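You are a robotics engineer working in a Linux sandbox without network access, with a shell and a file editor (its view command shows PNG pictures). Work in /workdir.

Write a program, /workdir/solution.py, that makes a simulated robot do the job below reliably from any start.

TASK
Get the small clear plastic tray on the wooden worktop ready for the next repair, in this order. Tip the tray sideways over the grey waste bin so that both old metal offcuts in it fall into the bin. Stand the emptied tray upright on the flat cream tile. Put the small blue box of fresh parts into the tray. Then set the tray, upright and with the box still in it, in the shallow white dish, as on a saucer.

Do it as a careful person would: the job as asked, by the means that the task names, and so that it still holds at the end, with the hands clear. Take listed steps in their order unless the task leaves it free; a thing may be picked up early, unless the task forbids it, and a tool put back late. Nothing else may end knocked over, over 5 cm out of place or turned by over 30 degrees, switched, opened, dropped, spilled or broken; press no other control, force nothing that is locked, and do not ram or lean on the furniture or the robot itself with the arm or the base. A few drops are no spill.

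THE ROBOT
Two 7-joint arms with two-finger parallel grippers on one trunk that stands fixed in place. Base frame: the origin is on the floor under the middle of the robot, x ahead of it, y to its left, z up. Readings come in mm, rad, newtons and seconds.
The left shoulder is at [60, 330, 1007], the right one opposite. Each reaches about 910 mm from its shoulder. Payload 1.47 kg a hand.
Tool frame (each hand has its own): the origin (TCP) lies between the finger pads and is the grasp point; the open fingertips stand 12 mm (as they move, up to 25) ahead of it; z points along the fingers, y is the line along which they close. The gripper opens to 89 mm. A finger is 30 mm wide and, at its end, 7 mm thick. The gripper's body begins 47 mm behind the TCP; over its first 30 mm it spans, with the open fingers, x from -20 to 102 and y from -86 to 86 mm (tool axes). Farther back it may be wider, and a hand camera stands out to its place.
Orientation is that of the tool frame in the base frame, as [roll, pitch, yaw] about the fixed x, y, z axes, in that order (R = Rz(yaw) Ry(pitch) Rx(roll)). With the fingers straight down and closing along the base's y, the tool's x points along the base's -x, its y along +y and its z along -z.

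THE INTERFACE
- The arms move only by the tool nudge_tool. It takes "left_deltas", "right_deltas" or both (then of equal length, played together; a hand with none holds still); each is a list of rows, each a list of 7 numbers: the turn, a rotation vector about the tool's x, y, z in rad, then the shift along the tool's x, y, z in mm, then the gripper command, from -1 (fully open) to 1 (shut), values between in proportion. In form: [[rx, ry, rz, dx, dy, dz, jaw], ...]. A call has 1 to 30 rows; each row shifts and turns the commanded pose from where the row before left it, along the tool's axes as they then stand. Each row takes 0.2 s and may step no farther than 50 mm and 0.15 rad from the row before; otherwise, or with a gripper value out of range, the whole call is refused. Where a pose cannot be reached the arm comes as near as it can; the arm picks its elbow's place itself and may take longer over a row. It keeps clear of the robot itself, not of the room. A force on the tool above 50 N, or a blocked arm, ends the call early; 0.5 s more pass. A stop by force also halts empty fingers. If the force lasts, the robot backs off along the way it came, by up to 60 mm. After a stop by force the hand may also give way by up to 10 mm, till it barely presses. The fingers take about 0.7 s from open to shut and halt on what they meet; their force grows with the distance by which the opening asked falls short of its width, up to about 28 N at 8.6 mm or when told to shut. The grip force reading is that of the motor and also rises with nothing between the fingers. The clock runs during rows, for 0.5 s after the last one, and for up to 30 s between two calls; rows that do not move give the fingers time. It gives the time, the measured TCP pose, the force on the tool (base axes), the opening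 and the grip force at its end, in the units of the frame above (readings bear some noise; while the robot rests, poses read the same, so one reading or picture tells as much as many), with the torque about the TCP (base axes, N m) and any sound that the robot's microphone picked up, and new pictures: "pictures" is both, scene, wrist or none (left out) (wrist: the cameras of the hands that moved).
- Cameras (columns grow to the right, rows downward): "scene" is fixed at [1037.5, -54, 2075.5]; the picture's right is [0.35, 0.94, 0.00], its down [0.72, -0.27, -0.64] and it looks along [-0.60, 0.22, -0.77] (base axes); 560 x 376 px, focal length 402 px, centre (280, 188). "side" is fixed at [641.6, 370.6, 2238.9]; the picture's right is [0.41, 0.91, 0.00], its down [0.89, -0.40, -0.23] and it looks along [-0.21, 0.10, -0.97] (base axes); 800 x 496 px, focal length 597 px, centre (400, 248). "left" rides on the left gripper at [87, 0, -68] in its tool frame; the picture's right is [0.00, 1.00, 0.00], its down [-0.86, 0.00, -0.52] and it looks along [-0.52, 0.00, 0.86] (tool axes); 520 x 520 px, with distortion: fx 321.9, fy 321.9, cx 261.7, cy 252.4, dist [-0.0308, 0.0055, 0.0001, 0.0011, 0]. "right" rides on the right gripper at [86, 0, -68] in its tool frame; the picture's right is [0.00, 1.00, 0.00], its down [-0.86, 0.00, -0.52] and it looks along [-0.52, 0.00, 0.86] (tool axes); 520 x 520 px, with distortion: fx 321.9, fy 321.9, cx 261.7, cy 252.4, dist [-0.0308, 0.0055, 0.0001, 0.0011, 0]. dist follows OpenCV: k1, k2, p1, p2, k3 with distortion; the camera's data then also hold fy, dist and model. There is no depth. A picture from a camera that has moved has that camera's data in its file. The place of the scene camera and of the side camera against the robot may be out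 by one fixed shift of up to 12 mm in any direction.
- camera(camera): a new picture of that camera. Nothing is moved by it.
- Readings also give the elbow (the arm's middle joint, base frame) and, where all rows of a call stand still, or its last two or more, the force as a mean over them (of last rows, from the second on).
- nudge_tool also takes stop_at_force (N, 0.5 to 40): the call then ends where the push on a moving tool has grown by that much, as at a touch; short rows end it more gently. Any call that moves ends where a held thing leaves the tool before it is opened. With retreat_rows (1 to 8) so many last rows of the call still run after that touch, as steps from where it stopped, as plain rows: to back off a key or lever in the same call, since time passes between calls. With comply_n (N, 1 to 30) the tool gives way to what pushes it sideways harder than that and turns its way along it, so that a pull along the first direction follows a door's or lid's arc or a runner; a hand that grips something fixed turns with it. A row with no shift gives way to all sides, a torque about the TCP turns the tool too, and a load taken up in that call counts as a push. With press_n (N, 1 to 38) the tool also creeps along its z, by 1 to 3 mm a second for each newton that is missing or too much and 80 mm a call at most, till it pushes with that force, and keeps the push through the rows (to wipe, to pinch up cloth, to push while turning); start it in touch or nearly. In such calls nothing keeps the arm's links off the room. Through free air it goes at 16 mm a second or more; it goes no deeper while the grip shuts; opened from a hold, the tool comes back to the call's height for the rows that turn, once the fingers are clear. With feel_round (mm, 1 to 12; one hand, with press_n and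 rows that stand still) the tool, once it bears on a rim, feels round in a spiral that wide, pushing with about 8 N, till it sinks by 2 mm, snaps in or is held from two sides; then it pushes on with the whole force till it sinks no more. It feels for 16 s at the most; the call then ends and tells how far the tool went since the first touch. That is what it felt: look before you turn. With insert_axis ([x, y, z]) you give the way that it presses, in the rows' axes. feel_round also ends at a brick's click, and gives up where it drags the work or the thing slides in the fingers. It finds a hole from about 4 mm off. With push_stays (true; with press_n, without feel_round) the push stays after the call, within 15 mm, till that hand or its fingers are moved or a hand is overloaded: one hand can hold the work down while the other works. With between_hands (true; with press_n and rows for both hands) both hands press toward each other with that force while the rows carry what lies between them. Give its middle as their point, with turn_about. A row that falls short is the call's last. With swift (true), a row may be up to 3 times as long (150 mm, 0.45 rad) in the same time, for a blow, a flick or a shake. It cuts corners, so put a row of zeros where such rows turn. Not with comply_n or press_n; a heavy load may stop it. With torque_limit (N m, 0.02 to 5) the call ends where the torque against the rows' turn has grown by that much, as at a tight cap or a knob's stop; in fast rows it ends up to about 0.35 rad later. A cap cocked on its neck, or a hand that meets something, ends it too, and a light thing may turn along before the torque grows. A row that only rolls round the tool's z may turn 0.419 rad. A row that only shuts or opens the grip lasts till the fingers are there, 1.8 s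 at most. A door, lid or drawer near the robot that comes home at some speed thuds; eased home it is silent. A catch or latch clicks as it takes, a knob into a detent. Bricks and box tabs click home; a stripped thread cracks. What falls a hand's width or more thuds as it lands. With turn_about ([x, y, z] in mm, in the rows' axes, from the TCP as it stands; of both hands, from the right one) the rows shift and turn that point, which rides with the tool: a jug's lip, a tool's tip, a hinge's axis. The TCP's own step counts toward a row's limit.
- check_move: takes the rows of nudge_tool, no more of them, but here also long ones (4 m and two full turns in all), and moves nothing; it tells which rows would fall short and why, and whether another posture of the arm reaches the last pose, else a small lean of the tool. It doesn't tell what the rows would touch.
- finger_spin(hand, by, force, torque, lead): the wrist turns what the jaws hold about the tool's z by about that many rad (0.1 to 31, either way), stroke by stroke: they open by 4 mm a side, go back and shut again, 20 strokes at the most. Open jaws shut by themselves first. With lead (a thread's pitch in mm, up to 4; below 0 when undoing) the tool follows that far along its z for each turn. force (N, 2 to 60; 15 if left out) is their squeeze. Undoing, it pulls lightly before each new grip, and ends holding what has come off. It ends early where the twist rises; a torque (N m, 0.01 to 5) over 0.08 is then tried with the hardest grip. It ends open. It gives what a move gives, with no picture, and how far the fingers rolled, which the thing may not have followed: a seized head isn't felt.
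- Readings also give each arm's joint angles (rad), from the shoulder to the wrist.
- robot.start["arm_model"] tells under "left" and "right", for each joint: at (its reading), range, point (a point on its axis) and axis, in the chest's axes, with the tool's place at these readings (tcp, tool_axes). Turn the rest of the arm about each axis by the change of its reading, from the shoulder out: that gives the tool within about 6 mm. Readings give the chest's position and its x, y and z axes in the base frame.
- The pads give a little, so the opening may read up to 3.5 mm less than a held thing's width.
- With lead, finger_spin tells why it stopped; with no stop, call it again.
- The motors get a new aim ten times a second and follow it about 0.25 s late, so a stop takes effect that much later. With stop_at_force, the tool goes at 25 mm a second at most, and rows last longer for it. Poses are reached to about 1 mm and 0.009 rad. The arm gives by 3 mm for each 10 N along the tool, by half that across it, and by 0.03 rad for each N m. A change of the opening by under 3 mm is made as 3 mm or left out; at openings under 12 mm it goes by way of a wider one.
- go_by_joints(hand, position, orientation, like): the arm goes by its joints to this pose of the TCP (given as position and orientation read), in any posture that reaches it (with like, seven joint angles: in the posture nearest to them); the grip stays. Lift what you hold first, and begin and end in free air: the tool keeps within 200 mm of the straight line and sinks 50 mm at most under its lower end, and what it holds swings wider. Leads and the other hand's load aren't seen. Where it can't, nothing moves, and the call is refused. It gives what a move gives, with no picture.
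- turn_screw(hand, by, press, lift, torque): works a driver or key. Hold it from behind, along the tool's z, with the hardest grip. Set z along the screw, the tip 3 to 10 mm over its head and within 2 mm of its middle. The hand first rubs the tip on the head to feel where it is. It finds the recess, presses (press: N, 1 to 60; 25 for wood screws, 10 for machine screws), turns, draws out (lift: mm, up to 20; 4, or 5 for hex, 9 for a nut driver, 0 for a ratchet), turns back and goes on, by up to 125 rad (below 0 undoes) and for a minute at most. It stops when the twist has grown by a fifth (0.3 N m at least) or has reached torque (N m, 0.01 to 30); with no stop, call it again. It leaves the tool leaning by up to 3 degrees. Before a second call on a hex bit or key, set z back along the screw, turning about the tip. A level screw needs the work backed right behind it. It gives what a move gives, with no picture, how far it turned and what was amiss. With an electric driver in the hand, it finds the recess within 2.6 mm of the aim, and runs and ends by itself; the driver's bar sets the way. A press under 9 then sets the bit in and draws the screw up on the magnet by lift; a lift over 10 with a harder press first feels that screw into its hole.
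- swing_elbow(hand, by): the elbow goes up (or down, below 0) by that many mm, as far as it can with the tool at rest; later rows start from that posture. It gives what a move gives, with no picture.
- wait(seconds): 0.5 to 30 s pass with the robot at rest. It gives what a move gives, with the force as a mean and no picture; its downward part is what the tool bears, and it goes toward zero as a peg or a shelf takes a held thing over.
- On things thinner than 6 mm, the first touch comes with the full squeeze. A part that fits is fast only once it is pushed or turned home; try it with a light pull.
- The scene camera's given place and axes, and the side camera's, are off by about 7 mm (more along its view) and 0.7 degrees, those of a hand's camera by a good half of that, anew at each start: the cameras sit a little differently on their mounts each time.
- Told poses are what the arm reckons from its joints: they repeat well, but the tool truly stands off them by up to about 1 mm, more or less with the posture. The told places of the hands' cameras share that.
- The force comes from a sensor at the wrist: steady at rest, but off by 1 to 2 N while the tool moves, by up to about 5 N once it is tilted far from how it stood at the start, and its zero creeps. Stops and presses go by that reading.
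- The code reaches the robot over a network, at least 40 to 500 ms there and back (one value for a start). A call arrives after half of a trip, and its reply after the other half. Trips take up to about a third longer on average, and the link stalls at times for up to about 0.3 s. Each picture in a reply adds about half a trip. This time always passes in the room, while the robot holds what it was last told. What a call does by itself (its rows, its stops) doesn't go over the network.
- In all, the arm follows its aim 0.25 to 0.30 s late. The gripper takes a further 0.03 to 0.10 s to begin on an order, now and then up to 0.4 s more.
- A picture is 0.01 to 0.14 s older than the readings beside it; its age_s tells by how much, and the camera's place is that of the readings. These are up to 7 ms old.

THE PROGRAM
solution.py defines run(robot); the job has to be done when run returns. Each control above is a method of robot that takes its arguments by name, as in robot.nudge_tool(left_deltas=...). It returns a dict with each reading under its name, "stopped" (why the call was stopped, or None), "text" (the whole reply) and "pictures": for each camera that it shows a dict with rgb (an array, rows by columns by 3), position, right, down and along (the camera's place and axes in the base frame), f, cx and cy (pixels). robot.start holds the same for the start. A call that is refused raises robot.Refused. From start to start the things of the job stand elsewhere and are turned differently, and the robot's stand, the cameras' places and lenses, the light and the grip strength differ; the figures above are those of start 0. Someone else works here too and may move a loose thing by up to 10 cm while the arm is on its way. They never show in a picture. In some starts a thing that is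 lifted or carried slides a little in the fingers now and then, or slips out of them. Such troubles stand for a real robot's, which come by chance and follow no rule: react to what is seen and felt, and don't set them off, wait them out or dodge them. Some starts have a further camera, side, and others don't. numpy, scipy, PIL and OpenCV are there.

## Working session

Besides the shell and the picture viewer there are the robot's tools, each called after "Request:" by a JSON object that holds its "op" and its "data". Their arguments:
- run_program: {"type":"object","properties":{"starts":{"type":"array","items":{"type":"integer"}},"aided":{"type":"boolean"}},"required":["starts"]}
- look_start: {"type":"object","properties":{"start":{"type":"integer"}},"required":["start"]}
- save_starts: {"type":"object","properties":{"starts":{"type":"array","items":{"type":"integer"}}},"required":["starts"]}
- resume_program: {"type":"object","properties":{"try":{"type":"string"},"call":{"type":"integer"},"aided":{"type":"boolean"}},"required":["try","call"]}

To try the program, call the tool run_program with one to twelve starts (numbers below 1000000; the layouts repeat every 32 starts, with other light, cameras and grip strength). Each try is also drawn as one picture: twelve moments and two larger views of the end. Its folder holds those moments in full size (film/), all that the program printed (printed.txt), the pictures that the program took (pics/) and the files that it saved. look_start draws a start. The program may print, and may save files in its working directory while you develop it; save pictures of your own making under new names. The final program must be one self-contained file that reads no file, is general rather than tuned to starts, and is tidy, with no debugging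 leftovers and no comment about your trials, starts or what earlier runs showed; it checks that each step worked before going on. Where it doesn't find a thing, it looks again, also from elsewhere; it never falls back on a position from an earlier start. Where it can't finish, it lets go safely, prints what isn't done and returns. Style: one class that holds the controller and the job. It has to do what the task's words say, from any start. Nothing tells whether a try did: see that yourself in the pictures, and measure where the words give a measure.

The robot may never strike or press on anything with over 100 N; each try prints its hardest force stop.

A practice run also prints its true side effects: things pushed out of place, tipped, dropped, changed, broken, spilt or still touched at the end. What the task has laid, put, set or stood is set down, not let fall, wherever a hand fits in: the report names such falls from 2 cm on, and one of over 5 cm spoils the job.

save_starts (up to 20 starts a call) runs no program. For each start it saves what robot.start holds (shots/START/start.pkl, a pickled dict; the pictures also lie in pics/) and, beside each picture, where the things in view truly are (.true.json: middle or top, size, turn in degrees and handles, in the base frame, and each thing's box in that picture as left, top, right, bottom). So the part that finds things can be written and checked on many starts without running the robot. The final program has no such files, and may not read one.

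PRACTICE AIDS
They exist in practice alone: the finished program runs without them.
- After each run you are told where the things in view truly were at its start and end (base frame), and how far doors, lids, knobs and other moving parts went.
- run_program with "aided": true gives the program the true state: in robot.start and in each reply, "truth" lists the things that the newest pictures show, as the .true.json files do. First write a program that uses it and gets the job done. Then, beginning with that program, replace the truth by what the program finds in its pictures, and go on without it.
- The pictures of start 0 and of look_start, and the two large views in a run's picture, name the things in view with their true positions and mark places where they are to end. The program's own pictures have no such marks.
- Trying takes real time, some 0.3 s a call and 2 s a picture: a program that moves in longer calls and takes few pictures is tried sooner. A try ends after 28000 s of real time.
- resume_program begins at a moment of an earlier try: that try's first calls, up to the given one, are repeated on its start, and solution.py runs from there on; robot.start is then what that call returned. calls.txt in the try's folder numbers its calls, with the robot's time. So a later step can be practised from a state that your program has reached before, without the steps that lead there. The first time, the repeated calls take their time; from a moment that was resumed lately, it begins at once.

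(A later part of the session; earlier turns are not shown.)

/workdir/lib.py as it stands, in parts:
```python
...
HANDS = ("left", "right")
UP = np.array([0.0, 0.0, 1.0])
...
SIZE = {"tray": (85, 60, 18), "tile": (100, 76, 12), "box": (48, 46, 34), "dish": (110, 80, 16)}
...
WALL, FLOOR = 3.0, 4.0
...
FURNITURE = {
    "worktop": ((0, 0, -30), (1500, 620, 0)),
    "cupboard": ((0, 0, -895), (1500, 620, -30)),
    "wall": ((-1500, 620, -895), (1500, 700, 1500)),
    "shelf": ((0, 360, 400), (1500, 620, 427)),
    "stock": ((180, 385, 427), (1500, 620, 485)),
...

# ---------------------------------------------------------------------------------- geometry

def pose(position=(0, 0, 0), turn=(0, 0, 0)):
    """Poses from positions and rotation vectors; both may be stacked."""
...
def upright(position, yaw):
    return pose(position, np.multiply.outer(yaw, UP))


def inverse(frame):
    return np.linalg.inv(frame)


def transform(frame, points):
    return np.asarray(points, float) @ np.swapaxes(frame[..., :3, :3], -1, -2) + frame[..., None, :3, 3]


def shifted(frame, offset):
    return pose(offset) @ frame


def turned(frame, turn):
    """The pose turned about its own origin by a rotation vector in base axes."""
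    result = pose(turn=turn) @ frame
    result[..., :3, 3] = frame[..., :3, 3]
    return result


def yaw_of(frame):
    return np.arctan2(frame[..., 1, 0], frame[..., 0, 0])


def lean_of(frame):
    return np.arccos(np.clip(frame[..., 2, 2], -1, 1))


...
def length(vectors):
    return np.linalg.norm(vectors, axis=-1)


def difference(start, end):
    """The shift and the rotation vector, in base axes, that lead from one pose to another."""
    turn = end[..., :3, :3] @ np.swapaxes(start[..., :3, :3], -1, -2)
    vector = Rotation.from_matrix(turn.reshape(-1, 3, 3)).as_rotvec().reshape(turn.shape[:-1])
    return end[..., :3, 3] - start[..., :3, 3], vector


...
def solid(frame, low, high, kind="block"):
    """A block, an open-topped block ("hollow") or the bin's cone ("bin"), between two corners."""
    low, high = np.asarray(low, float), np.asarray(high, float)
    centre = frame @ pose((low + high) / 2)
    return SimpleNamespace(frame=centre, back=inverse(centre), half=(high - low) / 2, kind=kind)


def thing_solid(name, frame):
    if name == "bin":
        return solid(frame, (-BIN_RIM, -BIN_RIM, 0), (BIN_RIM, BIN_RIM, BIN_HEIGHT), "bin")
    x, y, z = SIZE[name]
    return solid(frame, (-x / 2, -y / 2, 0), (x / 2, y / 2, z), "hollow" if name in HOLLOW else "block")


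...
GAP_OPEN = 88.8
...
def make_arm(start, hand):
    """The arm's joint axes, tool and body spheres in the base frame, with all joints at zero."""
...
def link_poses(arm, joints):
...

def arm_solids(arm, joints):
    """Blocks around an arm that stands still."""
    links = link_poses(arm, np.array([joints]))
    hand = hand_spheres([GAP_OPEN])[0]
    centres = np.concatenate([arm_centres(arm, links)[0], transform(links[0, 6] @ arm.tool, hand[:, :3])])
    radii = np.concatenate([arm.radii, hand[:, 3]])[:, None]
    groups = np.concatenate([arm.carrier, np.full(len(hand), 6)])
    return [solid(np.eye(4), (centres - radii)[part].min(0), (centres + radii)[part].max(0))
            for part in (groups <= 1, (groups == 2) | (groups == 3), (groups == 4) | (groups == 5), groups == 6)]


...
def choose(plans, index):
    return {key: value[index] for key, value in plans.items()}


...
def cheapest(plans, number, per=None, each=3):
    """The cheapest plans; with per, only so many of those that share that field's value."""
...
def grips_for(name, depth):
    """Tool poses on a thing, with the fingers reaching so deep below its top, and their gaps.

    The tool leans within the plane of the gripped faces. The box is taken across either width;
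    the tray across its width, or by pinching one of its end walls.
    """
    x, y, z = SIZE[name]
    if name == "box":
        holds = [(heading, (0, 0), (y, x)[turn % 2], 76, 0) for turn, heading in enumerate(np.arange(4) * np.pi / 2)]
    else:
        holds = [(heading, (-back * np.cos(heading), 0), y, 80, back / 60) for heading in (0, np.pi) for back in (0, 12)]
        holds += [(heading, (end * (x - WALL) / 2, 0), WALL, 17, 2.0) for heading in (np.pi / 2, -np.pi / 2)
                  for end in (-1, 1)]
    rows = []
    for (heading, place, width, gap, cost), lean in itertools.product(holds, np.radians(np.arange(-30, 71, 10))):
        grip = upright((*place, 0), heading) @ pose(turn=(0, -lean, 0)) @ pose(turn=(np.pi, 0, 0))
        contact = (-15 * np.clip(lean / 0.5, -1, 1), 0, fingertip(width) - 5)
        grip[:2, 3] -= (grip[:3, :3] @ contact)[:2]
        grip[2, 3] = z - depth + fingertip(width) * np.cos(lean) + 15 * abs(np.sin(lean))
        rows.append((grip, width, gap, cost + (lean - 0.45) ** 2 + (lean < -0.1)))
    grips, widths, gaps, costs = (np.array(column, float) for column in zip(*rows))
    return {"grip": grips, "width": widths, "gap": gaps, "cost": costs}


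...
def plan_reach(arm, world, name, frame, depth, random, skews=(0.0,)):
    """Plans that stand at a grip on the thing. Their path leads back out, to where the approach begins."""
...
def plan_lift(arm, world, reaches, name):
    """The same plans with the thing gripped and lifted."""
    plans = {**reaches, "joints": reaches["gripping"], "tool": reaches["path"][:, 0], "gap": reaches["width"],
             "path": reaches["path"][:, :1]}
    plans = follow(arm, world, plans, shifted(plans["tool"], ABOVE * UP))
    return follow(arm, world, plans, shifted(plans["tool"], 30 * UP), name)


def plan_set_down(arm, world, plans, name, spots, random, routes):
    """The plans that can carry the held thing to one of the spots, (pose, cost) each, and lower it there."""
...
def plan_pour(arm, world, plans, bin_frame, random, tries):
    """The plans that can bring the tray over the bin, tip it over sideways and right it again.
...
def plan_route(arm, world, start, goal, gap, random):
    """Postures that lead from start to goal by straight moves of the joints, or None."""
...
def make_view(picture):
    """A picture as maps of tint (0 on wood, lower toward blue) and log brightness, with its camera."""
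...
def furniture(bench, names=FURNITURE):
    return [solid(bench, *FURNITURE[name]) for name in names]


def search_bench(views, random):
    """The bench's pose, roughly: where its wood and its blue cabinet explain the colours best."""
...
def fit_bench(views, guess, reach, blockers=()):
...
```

```bash
cd /workdir
cat > src/50_job.py <<'EOF'

# ----------------------------------------------------------------------------------- the job

class TrayJob:
    """Drives the robot through the job and keeps what it knows of the bench."""

    def __init__(self, robot):
        self.robot = robot
        self.reading = robot.start
        self.random = np.random.default_rng(0)
        self.arms = {hand: make_arm(robot.start, hand) for hand in HANDS}
        self.jaws = dict.fromkeys(HANDS, -1.0)
        self.bench = None
        self.things = {}
        self.clutter = []

    # ------------------------------------------------------------------------------- moving

    def call(self, control, **arguments):
        reply = getattr(self.robot, control)(**arguments)
        if "left_position" in reply:
            self.reading = reply
        return reply

    def tool(self, hand):
        turn = Rotation.from_euler("xyz", self.reading[hand + "_orientation"]).as_rotvec()
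        return pose(self.reading[hand + "_position"], turn)

    def joints(self, hand):
        return np.array(self.reading[hand + "_joint angles"])

    def gap(self, hand):
        return self.reading[hand + "_finger_gap"]

    def move(self, hand, goals, step=30.0, **options):
        """Goes straight from pose to pose, at most so many mm a row. Tells why it was stopped, if it was."""
        rows = [[*row, self.jaws[hand]] for row in rows_through(self.tool(hand), goals, step).tolist()]
        for first in range(0, len(rows), 30):
            stopped = self.call("nudge_tool", **{hand + "_deltas": rows[first:first + 30]}, **options)["stopped"]
            if stopped:
                return stopped
        return None

    def settle(self, hand, goal):
        """Moves the short way to the pose and takes up what is left of the arm's lag."""
        for _ in range(3):
            shift, turn = difference(self.tool(hand), goal)
            if length(shift) < 0.8 and length(turn) < 0.012 or self.move(hand, [goal], 20):
                return

    def set_gap(self, hand, gap):
        self.jaws[hand] = float(np.clip(1 - 2 * gap / GAP_OPEN, -1, 1))
        self.call("nudge_tool", **{hand + "_deltas": [[0, 0, 0, 0, 0, 0, self.jaws[hand]]] * 2})

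    def go_to_posture(self, hand, goal):
        """Brings the empty hand to a posture by its joints, round all that is in the way."""
        arm = self.arms[hand]
        for _ in range(4):
            if np.abs(self.joints(hand) - goal).max() < 0.15:
                return True
            start = self.joints(hand)
            route = plan_route(arm, self.world(hand), start, goal, self.gap(hand), self.random)
            try:
                for first, last in zip([start, *route], route) if route else ():
                    parts = int(np.ceil(np.abs((last - first) * (1, 1, 1, 1, 0.7, 0.7, 0.5)).max() / 0.5))
                    for posture in np.linspace(first, last, parts + 1)[1:]:
                        tool = link_poses(arm, posture[None])[0, 6] @ arm.tool
                        angles = Rotation.from_matrix(tool[:3, :3]).as_euler("xyz")
                        self.call("go_by_joints", hand=hand, position=tool[:3, 3].tolist(),
                                  orientation=angles.tolist(), like=posture.tolist())
            except self.robot.Refused:
                continue
        return np.abs(self.joints(hand) - goal).max() < 0.15

    # ----------------------------------------------------------------------------- planning

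    def world(self, hand, without=(), things=None):
        """What one arm has to keep clear of: the tall things widely, the low ones narrowly."""
        things = things or self.things
        other = HANDS[hand == "left"]
        tall = furniture(self.bench, set(FURNITURE) - {"worktop", "scale"}) + [thing_solid("bin", things["bin"])]
        tall += arm_solids(self.arms[other], self.joints(other)) + [solid(np.eye(4), *part) for part in STAND]
        low = [thing_solid(name, things[name]) for name in SIZE if name in things and name not in without]
        return SimpleNamespace(tall=tall, low=low + furniture(self.bench, ("worktop", "scale")) + self.clutter)

    def standing(self, hand, grip, width):
        """The one plan that stands where the arm is now."""
        tool = self.tool(hand)
        fields = {"joints": self.joints(hand), "tool": tool, "path": tool[None], "grip": grip, "gap": width,
                  "width": width, "cost": 0.0, "origin": 0}
        return {key: np.array([value]) for key, value in fields.items()}
EOF
python - <<'EOF'
s=open('/workdir/src/20_arm.py').read()
s=s.replace('''def arm_solids(arm, joints):''','''def rows_through(start, goals, step):
    """Rows without their gripper command that lead through the poses, starting and ending gently."""
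    poses = np.array([start, *goals])
    shifts, turns = difference(poses[:-1], poses[1:])
    marks = np.concatenate([[0], np.cumsum(np.maximum(length(shifts), 300 * length(turns)) / step + 1e-6)])
    speeds = np.ones(int(marks[-1]) + 2)
    speeds[[0, -1]] = 0.5
    places = np.concatenate([[0], np.cumsum(speeds)]) * marks[-1] / speeds.sum()
    legs = np.clip(np.searchsorted(marks, places) - 1, 0, len(goals) - 1)
    shares = ((places - marks[legs]) / np.diff(marks)[legs])[:, None]
    poses = shifted(turned(poses[legs], shares * turns[legs]), shares * shifts[legs])
    shifts, turns = difference(np.eye(4), inverse(poses[:-1]) @ poses[1:])
    return np.hstack([turns, shifts])


def arm_solids(arm, joints):''')
s=s.replace('''    for (heading, place, width, gap, cost), lean in itertools.product(holds, np.radians(np.arange(-30, 71, 10))):
''','''    for (heading, place, width, gap, cost), lean in itertools.product(holds, np.radians(np.arange(-30, 71, 10))):
        reach = 11 if width == WALL else depth
''').replace("z - depth + fingertip","z - reach + fingertip")
open('/workdir/src/20_arm.py','w').write(s)
s=open('/workdir/src/10_head.py').read()
s=s.replace('''

# ---------------------------------------------------------------------------------- geometry''','''# The robot's own plate, mast and head, in the base frame.
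STAND = (((-130, -450, 600), (150, 450, 750)), ((-100, -40, 750), (-20, 40, 1480)), ((-140, -90, 1450), (60, 90, 1700)))


# ---------------------------------------------------------------------------------- geometry''')
open('/workdir/src/10_head.py','w').write(s)
EOF
mkdir -p dev; cat > build.sh <<'EOF'
cd /workdir; cat src/[0-9]*.py > lib.py
if [ -n "$1" ]; then cat lib.py dev/base.py dev/$1.py > solution.py; fi
EOF
cat > dev/base.py <<'EOF'

# ======== dev layer
import pickle, time
NAMES={'screw tray':'tray','waste bin':'bin','ceramic soldering tile':'tile','motors box':'box','parts dish':'dish'}
def truth_poses(things):
    out={}
    for t in things:
        if t['name'] in NAMES and 'centre' in t:
            n=NAMES[t['name']]; h=270 if n=='bin' else SIZE[n][2]
            out[n]=upright((*t['centre'][:2],t['centre'][2]-h/2),np.radians(t['yaw']+(90 if n in('tray','box') else 0)))
    return out
def short(T): return f"{np.round(T[:3,3],1).tolist()} y{np.degrees(yaw_of(T)):.0f}"
class Dev(TrayJob):
    verbose=True
    def __init__(self,robot):
        super().__init__(robot); self.log=[('start',{},robot.start,None)]; self.note=None
    def call(self,control,**k):
        try: r=super().call(control,**k)
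        except self.robot.Refused as e:
            print('REFUSED',control,e); raise
        self.log.append((control,k,r,self.note))
        h=k.get('hand') or ('left' if 'left_deltas' in k else 'right')
        snd=[l for l in r['text'].split('\n') if 'sound' in l.lower() or 'heard' in l.lower()]
        if self.verbose and control!='camera':
            n=len(k.get(h+'_deltas',[]))
            print(f"  [{len(self.log)-1}] {control[:5]} {h[0]} n{n} t{r.get('time_s')} p{r.get(h+'_position')} gap {r.get(h+'_finger_gap')} gf {r.get(h+'_gripper_force')} F{r.get(h+'_ft_force')}", r['stopped'] or '', *snd)
        return r
    def save(self): pickle.dump(self.log,open('log.pkl','wb'))
    def truth(self,cam):
        r=self.call('camera',camera=cam); self.raw=r['truth']['things'] if isinstance(r['truth'],dict) else r['truth']
        return truth_poses(self.raw)
    def show(self,cam,names=('tray','box')):
        t=self.truth(cam)
        print('  see',cam,[(x['name'][-6:],x['centre'],x['yaw'],x['tilt']) for x in self.raw if 'centre' in x and (NAMES.get(x['name']) in names or 'offcut' in x['name'])])
        return t
    def true_survey(self):
        st=self.robot.start; views=[make_view(st['pictures'][c]) for c in st['pictures'] if c!='right']
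        b=search_bench(views,self.random); b,_=fit_bench(views,b,40)
        a=0 if abs(yaw_of(b))<0.3 else -np.pi/4
        c=transform(upright((0,0,0),-a)@b,[[581,117,0]])[0][:2]-[581,117]; base=np.array([230,230] if a==0 else [182,233])
        c=base+50*np.round((c-base)/50)
        self.bench=upright((0,0,895),a)@pose((*c,0))
        self.things=truth_poses(st['truth']['things'] if isinstance(st['truth'],dict) else st['truth'])
        self.clutter=[solid(self.bench,(110,360,0),(240,490,25))]
EOF
cat > dev/e1.py <<'EOF'
def run(robot):
    j=Dev(robot)
    try: go(j)
    finally: j.save()
def go(j):
    j.true_survey(); R=j.random; th=j.things; h='right'; a=j.arms[h]
    tile=[(th['tile']@upright((0,0,12),y),abs(np.sin(y))) for y in np.arange(12)*np.pi/6]
    r=plan_reach(a,j.world(h),'tray',th['tray'],14,R); w=j.world(h,['tray'])
    p=plan_lift(a,w,cheapest(r,100,'kind',4),'tray'); p=plan_pour(a,w,p,th['bin'],R,10)
    p=plan_set_down(a,w,cheapest(p,40,'origin',1),'tray',tile,R,2)
    r=choose(r,p['origin'][0]); print('lean',np.degrees(np.arcsin(r['grip'][2,0])),r['width'],r['joints'].round(2))
    j.set_gap(h,r['gap'])
    print(j.go_to_posture(h,r['joints']), j.joints(h))
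    j.show(h)
    j.move(h,[r['path'][1]]); print('err',difference(j.tool(h),r['path'][1]))
    j.call('wait',seconds=1); print('err',difference(j.tool(h),r['path'][1]))
    j.set_gap(h,r['gap']); print('err',difference(j.tool(h),r['path'][1]))
    j.settle(h,r['path'][1]); print('err',difference(j.tool(h),r['path'][1]))
    j.show(h)
    j.move(h,[r['path'][0]],5,stop_at_force=6); print('err',difference(j.tool(h),r['path'][0]))
    j.set_gap(h,0); j.show(h)
    j.move(h,[shifted(j.tool(h),72*UP)],20); j.show(h)
    p=plan_pour(a,w,j.standing(h,r['grip'],r['width']),th['bin'],R,300); p=choose(p,0)
    j.move(h,p['path'][1:3]); j.show(h)
    s,t=difference(p['level'],p['full'])
    for k in (0.4,0.6,0.7,0.8,0.85,0.9,0.95,1):
        T=shifted(turned(p['level'],k*t),k*s); j.move(h,[T]); print('tilt',np.degrees(lean_of(T@inverse(r['grip'])))); j.show(h)
    j.move(h,[p['half'],p['level']]); j.show(h)
    p=choose(plan_set_down(a,w,j.standing(h,r['grip'],r['width']),'tray',tile,R,40),0) 
    j.move(h,p['path'][1:3]); j.show(h)
    j.move(h,p['path'][3:4]); j.show(h)
    j.move(h,[shifted(p['end'],5*UP)],8); j.move(h,[shifted(p['end'],-3*UP)],1,stop_at_force=3); j.show(h)
    j.set_gap(h,r['gap']); j.move(h,[p['path'][3],p['path'][2]]); j.show(h)
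    print(j.log[-2][2]['text'])
EOF
sh build.sh e1
```

```text
(no output)
```

Request:
{"op": "run_program", "data": {"starts": [3], "aided": true}}

```text
start 3: the program ran to its end; ended at 57 s after 44 calls; force stops 0; side effects: none; picture: runs/007_start3/film.png
truly, at the start (base frame, mm): screw tray middle [631.0, -161.0, 904.0], turned 176.0 degrees; waste bin middle [508.0, 85.0, 1030.0], turned -53.0 degrees; ceramic soldering tile middle [721.0, -248.0, 901.0], turned -123.0 degrees; motors box middle [735.0, -42.0, 912.0], turned 100.0 degrees; screw tray top [631.0, -161.0, 899.0], turned 176.0 degrees; parts dish middle [818.0, -134.0, 903.0], turned 68.0 degrees; cable box middle [831.0, 244.0, 1337.0], turned -42.0 degrees
truly, at the end (base frame, mm): screw tray middle [722.0, -246.0, 916.0], turned 147.0 degrees; waste bin middle [508.0, 85.0, 1030.0], turned -52.0 degrees; ceramic soldering tile middle [721.0, -248.0, 901.0], turned -123.0 degrees; motors box middle [735.0, -42.0, 912.0], turned 100.0 degrees; screw tray top [722.0, -246.0, 911.0], turned 147.0 degrees; parts dish middle [818.0, -134.0, 903.0], turned 68.0 degrees; cameras drawer middle [928.0, -246.0, 1072.0], slid to 0.0 (shut 0.0, open 130.0); motors drawer middle [928.0, -246.0, 997.0], slid to 0.0 (shut 0.0, open 130.0); shields drawer middle [928.0, -246.0, 922.0], slid to 0.0 (shut 0.0, open 130.0); boards drawer middle [1016.0, -334.0, 1072.0], slid to 0.0 (shut 0.0, open 130.0); picks drawer middle [1016.0, -334.0, 997.0], slid to 0.0 (shut 0.0, open 130.0); tested drawer middle [1016.0, -334.0, 922.0], slid to 0.0 (shut 0.0, open 130.0); kitchen scale tare button middle [916.0, -47.0, 914.0], slid to -0.0 (shut 0.0, open 2.0); cable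 box middle [831.0, 244.0, 1337.0], turned -42.0 degrees; cells drawer middle [1104.0, -423.0, 1072.0], slid to 0.0 (shut 0.0, open 130.0); ports drawer middle [1104.0, -423.0, 997.0], slid to 0.0 (shut 0.0, open 130.0)
truly, parts that move: cameras drawer slides from 0 (shut) to 130 (open) mm: 0 at the start, 0 to 0 on the way, 0 at the end; motors drawer slides from 0 (shut) to 130 (open) mm: 0 at the start, 0 to 0 on the way, 0 at the end; shields drawer slides from 0 (shut) to 130 (open) mm: 0 at the start, 0 to 0 on the way, 0 at the end; kitchen scale tare button slides from 0 (shut) to 2 (open) mm: -0 at the start, -0 to -0 on the way, -0 at the end; grey cupboard drawer slides from 0 (shut) to 475 (open) mm: 0 at the start, 0 to 0 on the way, 0 at the end; picks drawer slides from 0 (shut) to 130 (open) mm: 0 at the start, 0 to 0 on the way, 0 at the end; boards drawer slides from 0 (shut) to 130 (open) mm: 0 at the start, 0 to 0 on the way, 0 at the end; tested drawer slides from 0 (shut) to 130 (open) mm: 0 at the start, 0 to 0 on the way, 0 at the end
42.0, 912.0], 100.0, 0)]
  [29] nudge r n3 t35.9 p[473.6, 92.7, 1284.8] gap 60.1 gf 28.2 F[-0.4, -0.2, -0.6] 
tilt 123.51569029828103
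  see right [('w tray', [493.0, 91.0, 1293.0], -78.0, 123), ('rs box', [735.0, -42.0, 912.0], 100.0, 0)]
  [31] nudge r n3 t37.3 p[470.4, 95.2, 1288.1] gap 60.1 gf 27.9 F[-0.3, -0.4, -0.2] 
tilt 130.0
  see right [('w tray', [488.0, 94.0, 1298.0], -74.0, 129), ('rs box', [735.0, -42.0, 912.0], 100.0, 0)]
  [33] nudge r n24 t42.9 p[539.4, 67.0, 1236.8] gap 60.1 gf 27.3 F[-0.1, -1.4, 0.8] 
  see right [('w tray', [538.0, 72.0, 1217.0], -160.0, 1), ('rs box', [735.0, -42.0, 912.0], 100.0, 0)]
  [35] nudge r n21 t48.2 p[672.2, -321.8, 1048.6] gap 60.1 gf 28.3 F[0.2, -0.7, 0.0] 
  see right [('w tray', [675.0, -317.0, 1022.0], 147.0, 3), ('rs box', [735.0, -42.0, 912.0], 100.0, 0)]
  [37] nudge r n5 t50.0 p[720.5, -249.6, 978.8] gap 60.1 gf 27.7 F[0.2, -0.8, 0.2] 
  see right [('w tray', [723.0, -245.0, 952.0], 147.0, 3), ('rs box', [735.0, -42.0, 912.0], 100.0, 0)]
  [39] nudge r n6 t52.0 p[719.6, -250.6, 943.9] gap 60.1 gf 28.3 F[0.0, -0.7, 3.9] 
  [40] nudge r n13 t53.7 p[720.0, -249.9, 942.0] gap 60.1 gf 27.7 F[0.2, -0.6, 1.0] stopped in row 5 (right hand): the force on the tool changed by as much as was asked; the commanded pose now lies on the row's line, as far along as the tool got
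  see right [('w tray', [723.0, -246.0, 916.0], 147.0, 0), ('rs box', [735.0, -42.0, 912.0], 100.0, 0)]
  [42] nudge r n2 t55.3 p[718.7, -250.1, 942.2] gap 79.9 gf 0.1 F[0.3, -0.5, 0.2] 
  [43] nudge r n6 t57.3 p[673.7, -321.6, 1047.9] gap 79.9 gf 0.1 F[0.1, -0.6, -0.1] 
  see right [('w tray', [722.0, -246.0, 916.0], 147.0, 0), ('rs box', [735.0, -42.0, 912.0], 100.0, 0)]
time_s: 57.3
left_position: [433.5, 329.0, 1229.4]
left_orientation: [3.141, 0.0, 3.14]
left_ft_force: [0.3, -0.1, -0.2]
left_ft_torque: [0.02, 0.04, 0.0]
left_finger_gap: 88.8
left_gripper_force: 0.0
left_joint angles: [-1.442, -0.504, 0.916, 1.464, 0.429, 1.967, 2.726]
left_elbow: [87.1, 212.1, 1278.9]
right_position: [673.7, -321.6, 1047.9]
right_orientation: [3.14, -0.871, 0.996]
right_ft_force: [0.1, -0.6, -0.1]
right_ft_torque: [0.08, -0.01, 0.03]
right_finger_gap: 79.9
right_gripper_force: 0.1
right_joint angles: [-0.267, 0.23, 0.047, 1.754, 0.967, 1.042, -1.689]
right_elbow: [174.0, -358.8, 1280.0]
right joints allow a turn about the tool's z of: [4.712, -1.396]
chest position: [0.0, -0.1, 1007.0]
chest axes: [[1.0, -0.0001, 0.0], [0.0001, 1.0, 0.0], [0.0, 0.0, 1.0]]
```

```bash
cd /workdir; cut -c1-260 runs/007_start3/printed.txt | head -52
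```

```text
lean 50.0 60.0 [-0.22  0.32  0.1   1.66  0.87  1.34 -1.92]
  [1] nudge r n2 t3.5 p[326.9, -330.2, 1229.5] gap 79.9 gf 0.0 F[0.1, -0.1, 0.1] 
  [2] go_by r n0 t4.9 p[394.7, -226.0, 1192.2] gap 79.9 gf 0.1 F[0.2, -0.4, 0.1] 
  [3] go_by r n0 t6.3 p[505.6, -184.6, 1113.5] gap 79.9 gf 0.0 F[-0.2, -0.8, 0.6] 
  [4] go_by r n0 t7.8 p[626.1, -232.5, 1023.4] gap 79.9 gf 0.0 F[0.2, -1.0, 0.8] 
True [-0.236  0.325  0.112  1.66   0.867  1.342 -1.925]
  see right [('w tray', [631.0, -161.0, 904.0], 176.0, 0), ('offcut', [630.0, -176.0, 900.0], 176.0, 0), ('offcut', [632.0, -146.0, 900.0], 176.0, 0), ('rs box', [735.0, -42.0, 912.0], 100.0, 0)]
  [6] nudge r n4 t9.4 p[630.4, -163.4, 965.6] gap 79.9 gf 0.1 F[-0.1, -1.1, 0.2] 
err (array([ 0.4265147 , -0.08095533,  0.28189956]), array([-0.00063637, -0.00420217, -0.00206782]))
  [7] wait r n0 t11.0 p[630.4, -163.6, 965.7] gap 79.9 gf 0.1 F[0.0, -0.8, 0.3] 
err (array([0.4265147 , 0.11904467, 0.18189956]), array([-0.00054334, -0.00292039, -0.00153552]))
  [8] nudge r n2 t12.0 p[630.4, -163.5, 965.7] gap 79.9 gf 0.1 F[0.1, -1.0, 0.3] 
err (array([0.4265147 , 0.01904467, 0.18189956]), array([-0.00054334, -0.00292039, -0.00153552]))
err (array([0.4265147 , 0.01904467, 0.18189956]), array([-0.00054334, -0.00292039, -0.00153552]))
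  see right [('w tray', [631.0, -161.0, 904.0], 176.0, 0), ('offcut', [630.0, -176.0, 900.0], 176.0, 0), ('offcut', [632.0, -146.0, 900.0], 176.0, 0), ('rs box', [735.0, -42.0, 912.0], 100.0, 0)]
  [10] nudge r n10 t14.8 p[630.9, -163.7, 923.5] gap 79.9 gf 0.0 F[-0.1, -0.9, 0.4] 
err (array([-0.0734853 ,  0.21904467,  0.38189956]), array([-0.00060127, -0.00355936,  0.00469832]))
  [11] nudge r n2 t16.2 p[630.8, -163.6, 923.6] gap 60.1 gf 27.6 F[0.3, -0.8, 0.4] 
  see right [('w tray', [631.0, -161.0, 904.0], 176.0, 0), ('offcut', [630.0, -176.0, 901.0], 175.0, 0), ('offcut', [632.0, -146.0, 901.0], 175.0, 0), ('rs box', [735.0, -42.0, 912.0], 100.0, 0)]
  [13] nudge r n5 t18.0 p[631.0, -163.6, 995.9] gap 60.1 gf 27.6 F[0.1, -0.8, -0.1] 
  see right [('w tray', [631.0, -161.0, 976.0], 176.0, 0), ('offcut', [630.0, -176.0, 973.0], 175.0, 0), ('offcut', [633.0, -146.0, 973.0], 175.0, 0), ('rs box', [735.0, -42.0, 912.0], 100.0, 0)]
  [15] nudge r n19 t23.3 p[537.4, 69.5, 1235.7] gap 60.1 gf 27.6 F[0.5, -1.3, 0.7] 
  see right [('w tray', [537.0, 72.0, 1216.0], -160.0, 0), ('offcut', [543.0, 58.0, 1212.0], -161.0, 0), ('offcut', [532.0, 86.0, 1212.0], -161.0, 0), ('rs box', [735.0, -42.0, 912.0], 100.0, 0)]
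  [17] nudge r n11 t26.4 p[511.3, 78.2, 1256.3] gap 60.1 gf 27.5 F[0.1, -0.4, -0.5] 
tilt 52.03295842210407
  see right [('w tray', [525.0, 75.0, 1243.0], -144.0, 52), ('offcut', [508.0, 85.0, 1211.0], -80.0, 52), ('offcut', [511.0, 98.0, 1210.0], -144.0, 52), ('rs box', [735.0, -42.0, 912.0], 100.0, 0)]
  [19] nudge r n6 t28.4 p[497.2, 84.3, 1266.8] gap 60.1 gf 27.6 F[-0.4, -0.4, -0.5] 
tilt 78.04247631888013
  see right [('w tray', [516.0, 80.0, 1261.0], -122.0, 78), ('offcut', [512.0, 85.0, 1224.0], -98.0, 78), ('offcut', [516.0, 97.0, 1222.0], -122.0, 78), ('rs box', [735.0, -42.0, 912.0], 100.0, 0)]
  [21] nudge r n4 t30.1 p[490.2, 86.1, 1272.5] gap 60.1 gf 28.1 F[-0.5, -0.2, -0.4] 
tilt 91.04306731487952
  see right [('w tray', [510.0, 82.0, 1271.0], -107.0, 92), ('offcut', [515.0, 83.0, 1233.0], -110.0, 92), ('offcut', [519.0, 95.0, 1232.0], -107.0, 92), ('rs box', [735.0, -42.0, 912.0], 100.0, 0)]
  [23] nudge r n4 t31.7 p[484.2, 89.5, 1277.6] gap 60.1 gf 27.9 F[-0.2, 0.0, -0.6] 
tilt 104.03880245620613
  see right [('w tray', [503.0, 85.0, 1280.0], -94.0, 104), ('offcut', [516.0, 84.0, 1245.0], -121.0, 104), ('offcut', [520.0, 96.0, 1243.0], -94.0, 104), ('rs box', [735.0, -42.0, 912.0], 100.0, 0)]
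  [25] nudge r n3 t33.1 p[481.0, 90.6, 1280.6] gap 60.1 gf 27.6 F[-0.3, -0.2, -0.6]  heard: thud
tilt 110.53396317897803
  see right [('w tray', [500.0, 87.0, 1285.0], -88.0, 110), ('rs box', [735.0, -42.0, 912.0], 100.0, 0)]
  [27] nudge r n3 t34.5 p[476.7, 91.7, 1281.9] gap 60.1 gf 27.8 F[-0.3, 0.1, -0.6]  heard: thud
tilt 117.02655803842774
  see right [('w tray', [496.0, 90.0, 1287.0], -82.0, 116), ('rs box', [735.0, -42.0, 912.0], 100.0, 0)]
  [29] nudge r n3 t35.9 p[473.6, 92.7, 1284.8] gap 60.1 gf 28.2 F[-0.4, -0.2, -0.6] 
tilt 123.51569029828103
  see right [('w tray', [493.0, 91.0, 1293.0], -78.0, 123), ('rs box', [735.0, -42.0, 912.0], 100.0, 0)]
  [31] nudge r n3 t37.3 p[470.4, 95.2, 1288.1] gap 60.1 gf 27.9 F[-0.3, -0.4, -0.2] 
tilt 130.0
  see right [('w tray', [488.0, 94.0, 1298.0], -74.0, 129), ('rs box', [735.0, -42.0, 912.0], 100.0, 0)]
  [33] nudge r n24 t42.9 p[539.4, 67.0, 1236.8] gap 60.1 gf 27.3 F[-0.1, -1.4, 0.8] 
  see right [('w tray', [538.0, 72.0, 1217.0], -160.0, 1), ('rs box', [735.0, -42.0, 912.0], 100.0, 0)]
  [35] nudge r n21 t48.2 p[672.2, -321.8, 1048.6] gap 60.1 gf 28.3 F[0.2, -0.7, 0.0] 
  see right [('w tray', [675.0, -317.0, 1022.0], 147.0, 3), ('rs box', [735.0, -42.0, 912.0], 100.0, 0)]
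  [37] nudge r n5 t50.0 p[720.5, -249.6, 978.8] gap 60.1 gf 27.7 F[0.2, -0.8, 0.2] 
```

View /workdir/runs/007_start3/film.png

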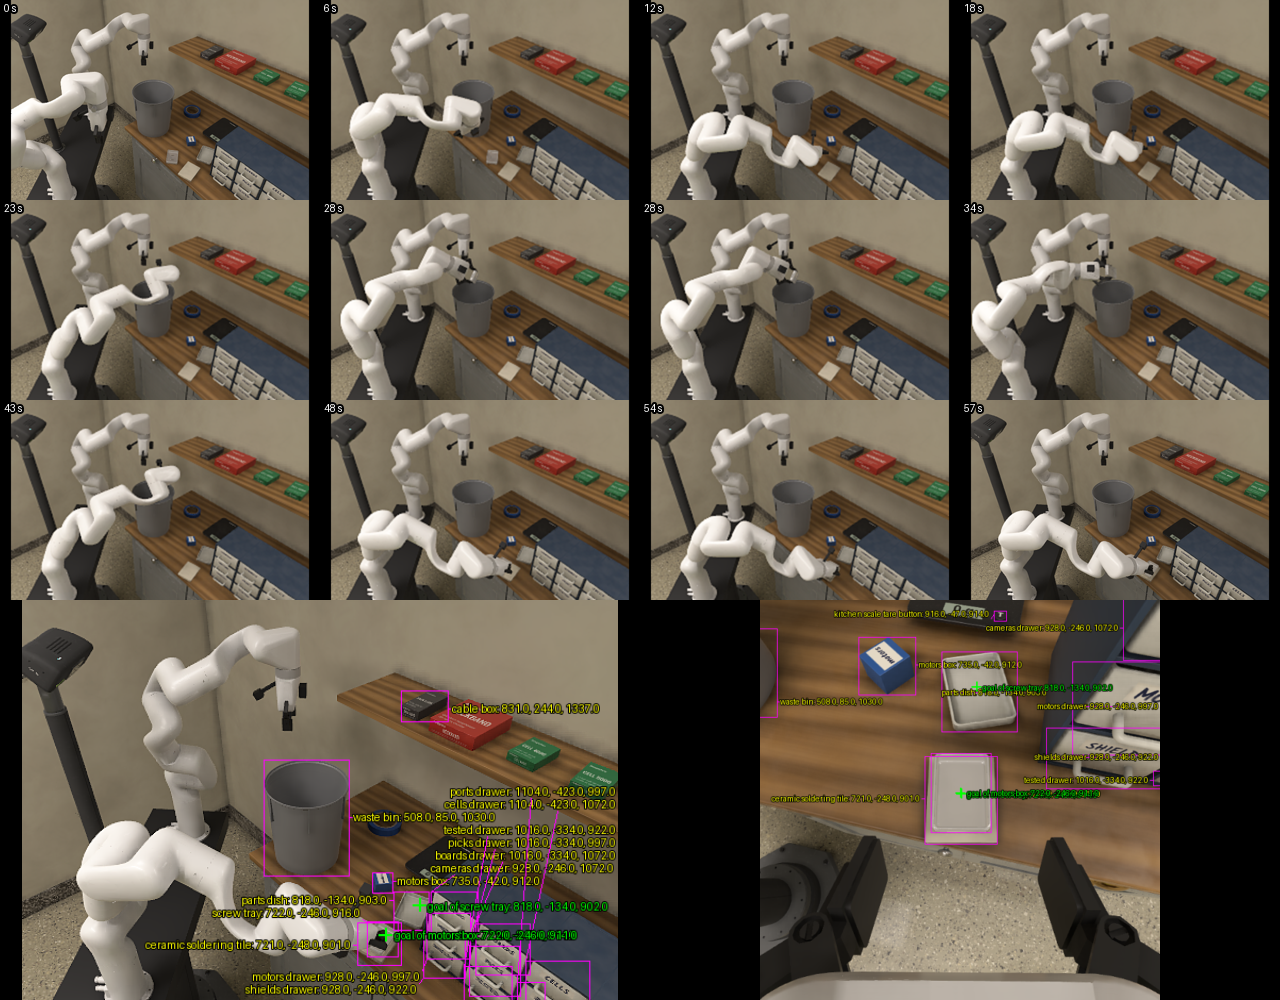

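```bash
cd /workdir
cat > dev/e2.py <<'EOF'
def run(robot):
    j=Dev(robot)
    try: go(j)
    finally: j.save()
def pick(j,h,name,r):
    print('PICK',name,'lean',np.degrees(np.arcsin(r['grip'][2,0])),r['width'],'skew',np.degrees(r['skew']))
    j.verbose=False
    j.set_gap(h,r['gap']); print(j.go_to_posture(h,r['joints'])); j.show(h)
    j.move(h,[r['path'][1]]); j.settle(h,r['path'][1]); j.show(h); j.verbose=True
    j.move(h,[r['path'][0]],5,stop_at_force=6)
    j.set_gap(h,0); j.show(h)
    j.move(h,[shifted(j.tool(h),50*UP)],20); t=j.show(h); print(j.reading[h+'_ft_torque'])
def put(j,h,p,gap):
    j.move(h,p['path'][1:3]); j.show(h)
    j.move(h,p['path'][3:4]); j.settle(h,p['path'][3]); j.show(h)
    j.move(h,[shifted(p['end'],9*UP)],8); j.move(h,[shifted(p['end'],-4*UP)],1,stop_at_force=3); j.show(h); print('dz',j.tool(h)[2,3]-p['end'][2,3])
    j.set_gap(h,gap); j.move(h,[p['path'][3],p['path'][2]]); j.things.update(j.show(h))
def go(j):
    j.true_survey(); R=j.random; th=j.things; h='right'; a=j.arms[h]
    for sk in (12,24,36,45):
        r=plan_reach(a,j.world(h),'box',th['box'],16,R,np.radians([-sk,sk]))
        r['cost']+=5*np.abs(np.arcsin(r['grip'][:,2,0])-0.6)
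        r=choose(cheapest(r,1),0); pick(j,h,'box',r)
        j.call('wait',seconds=3); j.show(h)
        j.move(h,[shifted(r['path'][0],1*UP)],8); j.set_gap(h,80); j.move(h,r['path'][1:]); th.update(j.show(h))
    spots=[(th['tray']@upright((11*s,0,4),y),0) for y in np.arange(4)*np.pi/2 for s in (1,)]
    r=plan_reach(a,j.world(h),'box',th['box'],16,R); w=j.world(h,['box'])
    p=choose(plan_set_down(a,w,plan_lift(a,w,cheapest(r,60,'kind',3),'box'),'box',spots,R,3),0)
    r=choose(r,p['origin']); pick(j,h,'box',r)
    p=choose(plan_set_down(a,w,j.standing(h,r['grip'],r['width']),'box',spots,R,40),0); put(j,h,p,60)
    spots=[(th['dish']@upright((0,0,4),y),0) for y in (0,np.pi)]
    r=plan_reach(a,j.world(h),'tray',th['tray'],8,R); w=j.world(h,['box','tray']); r=choose(r,r['width']<5)
    p=choose(plan_set_down(a,w,plan_lift(a,w,cheapest(r,60,'kind',3),'tray'),'tray',spots,R,3),0)
    r=plan_reach if 0 else choose(r,r['origin']==p['origin']); r=choose(r,0); pick(j,h,'tray',r)
    j.call('wait',seconds=3); j.show(h)
    p=choose(plan_set_down(a,w,j.standing(h,r['grip'],r['width']),'tray',spots,R,40),0); put(j,h,p,12)
EOF
sh build.sh e2
```

```text
(no output)
```

Request:
{"op": "run_program", "data": {"starts": [25], "aided": true}}

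```text
start 25: the program crashed; ended at 135 s after 97 calls; force stops 0; side effects: none; picture: runs/008_start25/film.png
truly, at the start (base frame, mm): screw tray middle [716.0, -13.0, 904.0], turned 150.0 degrees; waste bin middle [538.0, 93.0, 1030.0], turned -129.0 degrees; ceramic soldering tile middle [747.0, -270.0, 901.0], turned 138.0 degrees; motors box middle [684.0, -200.0, 912.0], turned -123.0 degrees; screw tray top [716.0, -13.0, 899.0], turned 150.0 degrees; parts dish middle [858.0, -141.0, 903.0], turned -123.0 degrees
truly, at the end (base frame, mm): screw tray middle [716.0, -13.0, 904.0], turned 150.0 degrees; waste bin middle [538.0, 93.0, 1030.0], turned -129.0 degrees; ceramic soldering tile middle [747.0, -270.0, 901.0], turned 138.0 degrees; motors box middle [712.0, -20.0, 918.0], turned -30.0 degrees; screw tray top [716.0, -13.0, 899.0], turned 150.0 degrees; parts dish middle [858.0, -141.0, 903.0], turned -123.0 degrees; kitchen scale tare button middle [910.0, -42.0, 914.0], slid to -0.0 (shut 0.0, open 2.0); cameras drawer middle [928.0, -246.0, 1072.0], slid to 0.0 (shut 0.0, open 130.0); motors drawer middle [928.0, -246.0, 997.0], slid to 0.0 (shut 0.0, open 130.0); grey cupboard drawer middle [687.0, 57.0, 780.0], slid to 0.0 (shut 0.0, open 475.0); kitchen scale middle [932.0, 58.0, 904.0], turned -45.0 degrees; shields drawer middle [928.0, -246.0, 922.0], slid to 0.0 (shut 0.0, open 130.0); masking tape middle [748.0, 242.0, 907.0], turned 45.0 degrees; earphone box middle [940.0, 134.0, 1342.0], turned -45.0 degrees; boards drawer middle [1016.0, -334.0, 1072.0], slid to 0.0 (shut 0.0, open 130.0); cable box middle [831.0, 244.0, 1337.0], turned -42.0 degrees
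truly, parts that move: cameras drawer slides from 0 (shut) to 130 (open) mm: 0 at the start, 0 to 0 on the way, 0 at the end; motors drawer slides from 0 (shut) to 130 (open) mm: 0 at the start, 0 to 0 on the way, 0 at the end; shields drawer slides from 0 (shut) to 130 (open) mm: 0 at the start, 0 to 0 on the way, 0 at the end; kitchen scale tare button slides from 0 (shut) to 2 (open) mm: -0 at the start, -0 to -0 on the way, -0 at the end; boards drawer slides from 0 (shut) to 130 (open) mm: 0 at the start, 0 to 0 on the way, 0 at the end; picks drawer slides from 0 (shut) to 130 (open) mm: 0 at the start, 0 to 0 on the way, 0 at the end; grey cupboard drawer slides from 0 (shut) to 475 (open) mm: 0 at the start, 0 to 0 on the way, 0 at the end; tested drawer slides from 0 (shut) to 130 (open) mm: 0 at the start, 0 to 0 on the way, 0 at the end
[716.0, -13.0, 904.0], 150.0, 0), ('rs box', [672.0, -201.0, 912.0], -118.0, 0)]
  [83] nudge r n10 t115.3 p[675.2, -202.9, 939.5] gap 76.0 gf 0.1 F[-0.1, -0.4, 0.4] 
  [84] nudge r n2 t116.8 p[675.2, -203.0, 939.6] gap 45.1 gf 21.5 F[-0.1, -0.4, 0.3] 
  see right [('w tray', [716.0, -13.0, 904.0], 150.0, 0), ('rs box', [672.0, -202.0, 912.0], -118.0, 0)]
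  [86] nudge r n4 t118.8 p[675.2, -203.0, 990.1] gap 45.1 gf 21.5 F[-0.2, -0.5, -0.2] 
  see right [('w tray', [716.0, -13.0, 904.0], 150.0, 0), ('rs box', [672.0, -201.0, 962.0], -118.0, 0)]
[0.04, -0.04, 0.05]
  [88] nudge r n17 t123.4 p[683.7, -66.8, 1081.2] gap 45.1 gf 21.9 F[0.2, -0.5, 0.4] 
  see right [('w tray', [716.0, -13.0, 904.0], 150.0, 0), ('offcut', [709.0, -26.0, 900.0], 150.0, 0), ('offcut', [724.0, 0.0, 900.0], 150.0, 0), ('rs box', [682.0, -71.0, 1054.0], -30.0, 0)]
  [90] nudge r n5 t125.8 p[712.3, -19.2, 986.3] gap 45.1 gf 20.9 F[0.1, -0.4, 0.3] 
  see right [('w tray', [716.0, -13.0, 904.0], 150.0, 0), ('offcut', [724.0, 0.0, 900.0], 150.0, 0), ('rs box', [710.0, -23.0, 959.0], -30.0, 0)]
  [92] nudge r n6 t128.0 p[712.3, -19.3, 954.4] gap 45.1 gf 21.3 F[0.2, -0.5, 0.3] 
  [93] nudge r n15 t131.3 p[712.6, -18.9, 946.2] gap 45.1 gf 22.1 F[0.0, -0.3, 0.7] stopped in row 13 (right hand): the force on the tool changed by as much as was asked; the commanded pose now lies on the row's line, as far along as the tool got
  see right [('w tray', [716.0, -13.0, 904.0], 150.0, 0), ('offcut', [724.0, 0.0, 900.0], 150.0, 0), ('rs box', [711.0, -23.0, 919.0], -30.0, 0)]
dz 1.6183045151809665
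  [95] nudge r n2 t132.9 p[712.5, -18.9, 946.2] gap 60.1 gf 0.0 F[0.2, -0.2, 0.0] 
  [96] nudge r n7 t135.1 p[685.6, -67.8, 1081.8] gap 60.1 gf 0.1 F[-0.2, -0.2, 0.4] 
  see right [('w tray', [716.0, -13.0, 904.0], 150.0, 0), ('rs box', [712.0, -20.0, 918.0], -30.0, 6)]
Traceback (most recent call last):
  File "solution.py", line 925, in run
    try: go(j)
         ~~^^^
  File "solution.py", line 955, in go
    p=choose(plan_set_down(a,w,plan_lift(a,w,cheapest(r,60,'kind',3),'tray'),'tray',spots,R,3),0)
  File "solution.py", line 309, in choose
    return {key: value[index] for key, value in plans.items()}
                 ~~~~~^^^^^^^
IndexError: index 0 is out of bounds for axis 0 with size 0
```

```bash
cd /workdir; grep -v "^True" runs/008_start25/printed.txt | sed "s/('w tray'[^)]*), //; s/('offcut'[^)]*), //g" | cut -c1-150 | head -75
```

```text
PICK box lean 29.999999999999996 48.0 skew -12.000000000000002
  see right [('rs box', [684.0, -200.0, 912.0], -123.0, 0)]
  see right [('rs box', [684.0, -200.0, 912.0], -123.0, 0)]
  [9] nudge r n10 t13.1 p[685.1, -195.7, 939.0] gap 76.0 gf 0.1 F[0.2, 0.2, 0.4] 
  [10] nudge r n2 t15.2 p[685.1, -196.0, 940.6] gap 48.7 gf 21.5 F[0.2, 0.6, 3.1] 
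  see right [('rs box', [681.0, -201.0, 912.0], -131.0, 0)]
  [12] nudge r n4 t17.0 p[685.2, -195.8, 989.8] gap 48.7 gf 21.3 F[0.0, 0.0, 0.2] 
  see right [('rs box', [681.0, -201.0, 962.0], -131.0, 0)]
[-0.02, 0.01, 0.0]
  [14] wait r n0 t21.1 p[685.2, -195.7, 989.6] gap 48.7 gf 21.2 F[0.1, 0.1, 0.1] 
  see right [('rs box', [681.0, -201.0, 961.0], -131.0, 0)]
  [16] nudge r n8 t23.7 p[684.2, -195.7, 941.4] gap 48.7 gf 21.4 F[0.1, 0.1, 0.3] 
  [17] nudge r n2 t25.2 p[684.3, -195.8, 941.4] gap 80.4 gf 0.1 F[0.1, 0.0, 0.5] 
  [18] nudge r n6 t27.1 p[652.7, -226.6, 1060.2] gap 80.4 gf 0.2 F[0.1, 0.0, 0.6] 
  see right [('rs box', [680.0, -201.0, 912.0], -132.0, 0)]
PICK box lean 29.999999999999996 46.0 skew 24.000000000000004
False
  see right [('rs box', [680.0, -201.0, 912.0], -132.0, 0)]
  see right [('rs box', [680.0, -201.0, 912.0], -132.0, 0)]
  [29] nudge r n10 t41.6 p[681.3, -207.0, 940.4] gap 76.4 gf 0.0 F[-0.3, 0.0, 0.5] 
  [30] nudge r n2 t43.1 p[681.5, -207.4, 941.5] gap 48.3 gf 21.4 F[-0.5, -0.2, 2.7] 
  see right [('rs box', [672.0, -203.0, 912.0], -117.0, 0)]
  [32] nudge r n4 t45.0 p[681.8, -208.1, 990.6] gap 48.3 gf 21.6 F[-0.1, -0.1, 0.2] 
  see right [('rs box', [672.0, -203.0, 961.0], -117.0, 1)]
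[0.02, -0.01, 0.01]
  [34] wait r n0 t48.9 p[681.7, -208.0, 990.1] gap 48.3 gf 21.8 F[-0.1, -0.1, 0.1] 
  see right [('rs box', [672.0, -203.0, 961.0], -117.0, 1)]
  [36] nudge r n8 t51.6 p[680.7, -206.6, 941.7] gap 48.3 gf 21.8 F[-0.1, 0.1, 0.7] 
  [37] nudge r n2 t52.9 p[680.7, -206.7, 941.7] gap 80.0 gf 0.0 F[-0.1, 0.0, 0.4] 
  [38] nudge r n6 t54.9 p[637.1, -192.2, 1061.0] gap 80.0 gf 0.1 F[-0.2, 0.3, 0.3] 
  see right [('rs box', [671.0, -203.0, 912.0], -116.0, 0)]
PICK box lean 10.0 48.0 skew -36.0
  see right [('rs box', [671.0, -203.0, 912.0], -116.0, 0)]
  see right [('rs box', [671.0, -203.0, 912.0], -116.0, 0)]
  [46] nudge r n10 t64.8 p[670.1, -200.0, 937.9] gap 76.0 gf 0.0 F[-0.1, -0.1, 0.4] 
  [47] nudge r n2 t66.7 p[670.5, -200.3, 938.3] gap 64.5 gf 22.0 F[0.3, -0.1, 2.7] 
  see right [('rs box', [670.0, -201.0, 912.0], -117.0, 0)]
  [49] nudge r n4 t68.5 p[670.2, -200.3, 988.3] gap 64.5 gf 21.9 F[-0.4, -0.2, 0.2] 
  see right [('rs box', [670.0, -200.0, 962.0], -117.0, 0)]
[0.03, -0.05, 0.0]
  [51] wait r n0 t72.5 p[670.2, -200.2, 988.0] gap 64.5 gf 21.9 F[-0.2, -0.2, 0.2] 
  see right [('rs box', [670.0, -201.0, 962.0], -117.0, 0)]
  [53] nudge r n8 t75.1 p[671.3, -200.0, 939.3] gap 64.5 gf 21.3 F[-0.2, -0.2, 0.5] 
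  [54] nudge r n2 t76.5 p[671.2, -200.0, 939.3] gap 80.0 gf 0.1 F[-0.3, -0.2, 0.7] 
  [55] nudge r n6 t78.4 p[656.9, -207.7, 1068.3] gap 80.0 gf 0.0 F[0.0, -0.1, 0.3] 
  see right [('rs box', [671.0, -200.0, 912.0], -118.0, 0)]
PICK box lean 0.0 46.0 skew -45.0
  see right [('rs box', [671.0, -200.0, 912.0], -118.0, 0)]
  see right [('rs box', [671.0, -200.0, 912.0], -118.0, 0)]
  [66] nudge r n10 t92.1 p[670.9, -199.7, 935.9] gap 76.0 gf 0.0 F[-0.1, 0.3, 0.4] 
  [67] nudge r n2 t94.0 p[671.0, -199.6, 937.0] gap 65.1 gf 21.7 F[-0.1, 0.1, 0.3] 
  see right [('rs box', [671.0, -200.0, 912.0], -118.0, 0)]
  [69] nudge r n4 t95.8 p[671.1, -199.6, 987.0] gap 65.1 gf 21.4 F[0.1, -0.4, 0.3] 
  see right [('rs box', [671.0, -200.0, 962.0], -118.0, 0)]
[0.07, 0.01, 0.0]
  [71] wait r n0 t99.8 p[671.0, -199.6, 986.5] gap 65.1 gf 21.7 F[0.0, -0.4, 0.2] 
  see right [('rs box', [671.0, -200.0, 962.0], -118.0, 0)]
  [73] nudge r n8 t102.5 p[671.6, -200.5, 937.5] gap 65.1 gf 21.4 F[0.2, 0.2, 0.6] 
  [74] nudge r n2 t103.9 p[671.5, -200.6, 937.3] gap 80.0 gf 0.1 F[0.2, 0.0, 0.7] 
  [75] nudge r n6 t105.8 p[670.0, -199.5, 1068.3] gap 80.0 gf 0.1 F[0.3, 0.2, 0.2] 
  see right [('rs box', [672.0, -201.0, 912.0], -118.0, 0)]
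PICK box lean 29.999999999999996 46.0 skew 0.0
  see right [('rs box', [672.0, -201.0, 912.0], -118.0, 0)]
  see right [('rs box', [672.0, -201.0, 912.0], -118.0, 0)]
  [83] nudge r n10 t115.3 p[675.2, -202.9, 939.5] gap 76.0 gf 0.1 F[-0.1, -0.4, 0.4] 
  [84] nudge r n2 t116.8 p[675.2, -203.0, 939.6] gap 45.1 gf 21.5 F[-0.1, -0.4, 0.3] 
  see right [('rs box', [672.0, -202.0, 912.0], -118.0, 0)]
  [86] nudge r n4 t118.8 p[675.2, -203.0, 990.1] gap 45.1 gf 21.5 F[-0.2, -0.5, -0.2] 
  see right [('rs box', [672.0, -201.0, 962.0], -118.0, 0)]
[0.04, -0.04, 0.05]
  [88] nudge r n17 t123.4 p[683.7, -66.8, 1081.2] gap 45.1 gf 21.9 F[0.2, -0.5, 0.4] 
  see right [('rs box', [682.0, -71.0, 1054.0], -30.0, 0)]
  [90] nudge r n5 t125.8 p[712.3, -19.2, 986.3] gap 45.1 gf 20.9 F[0.1, -0.4, 0.3] 
  see right [('rs box', [710.0, -23.0, 959.0], -30.0, 0)]
  [92] nudge r n6 t128.0 p[712.3, -19.3, 954.4] gap 45.1 gf 21.3 F[0.2, -0.5, 0.3] 
```

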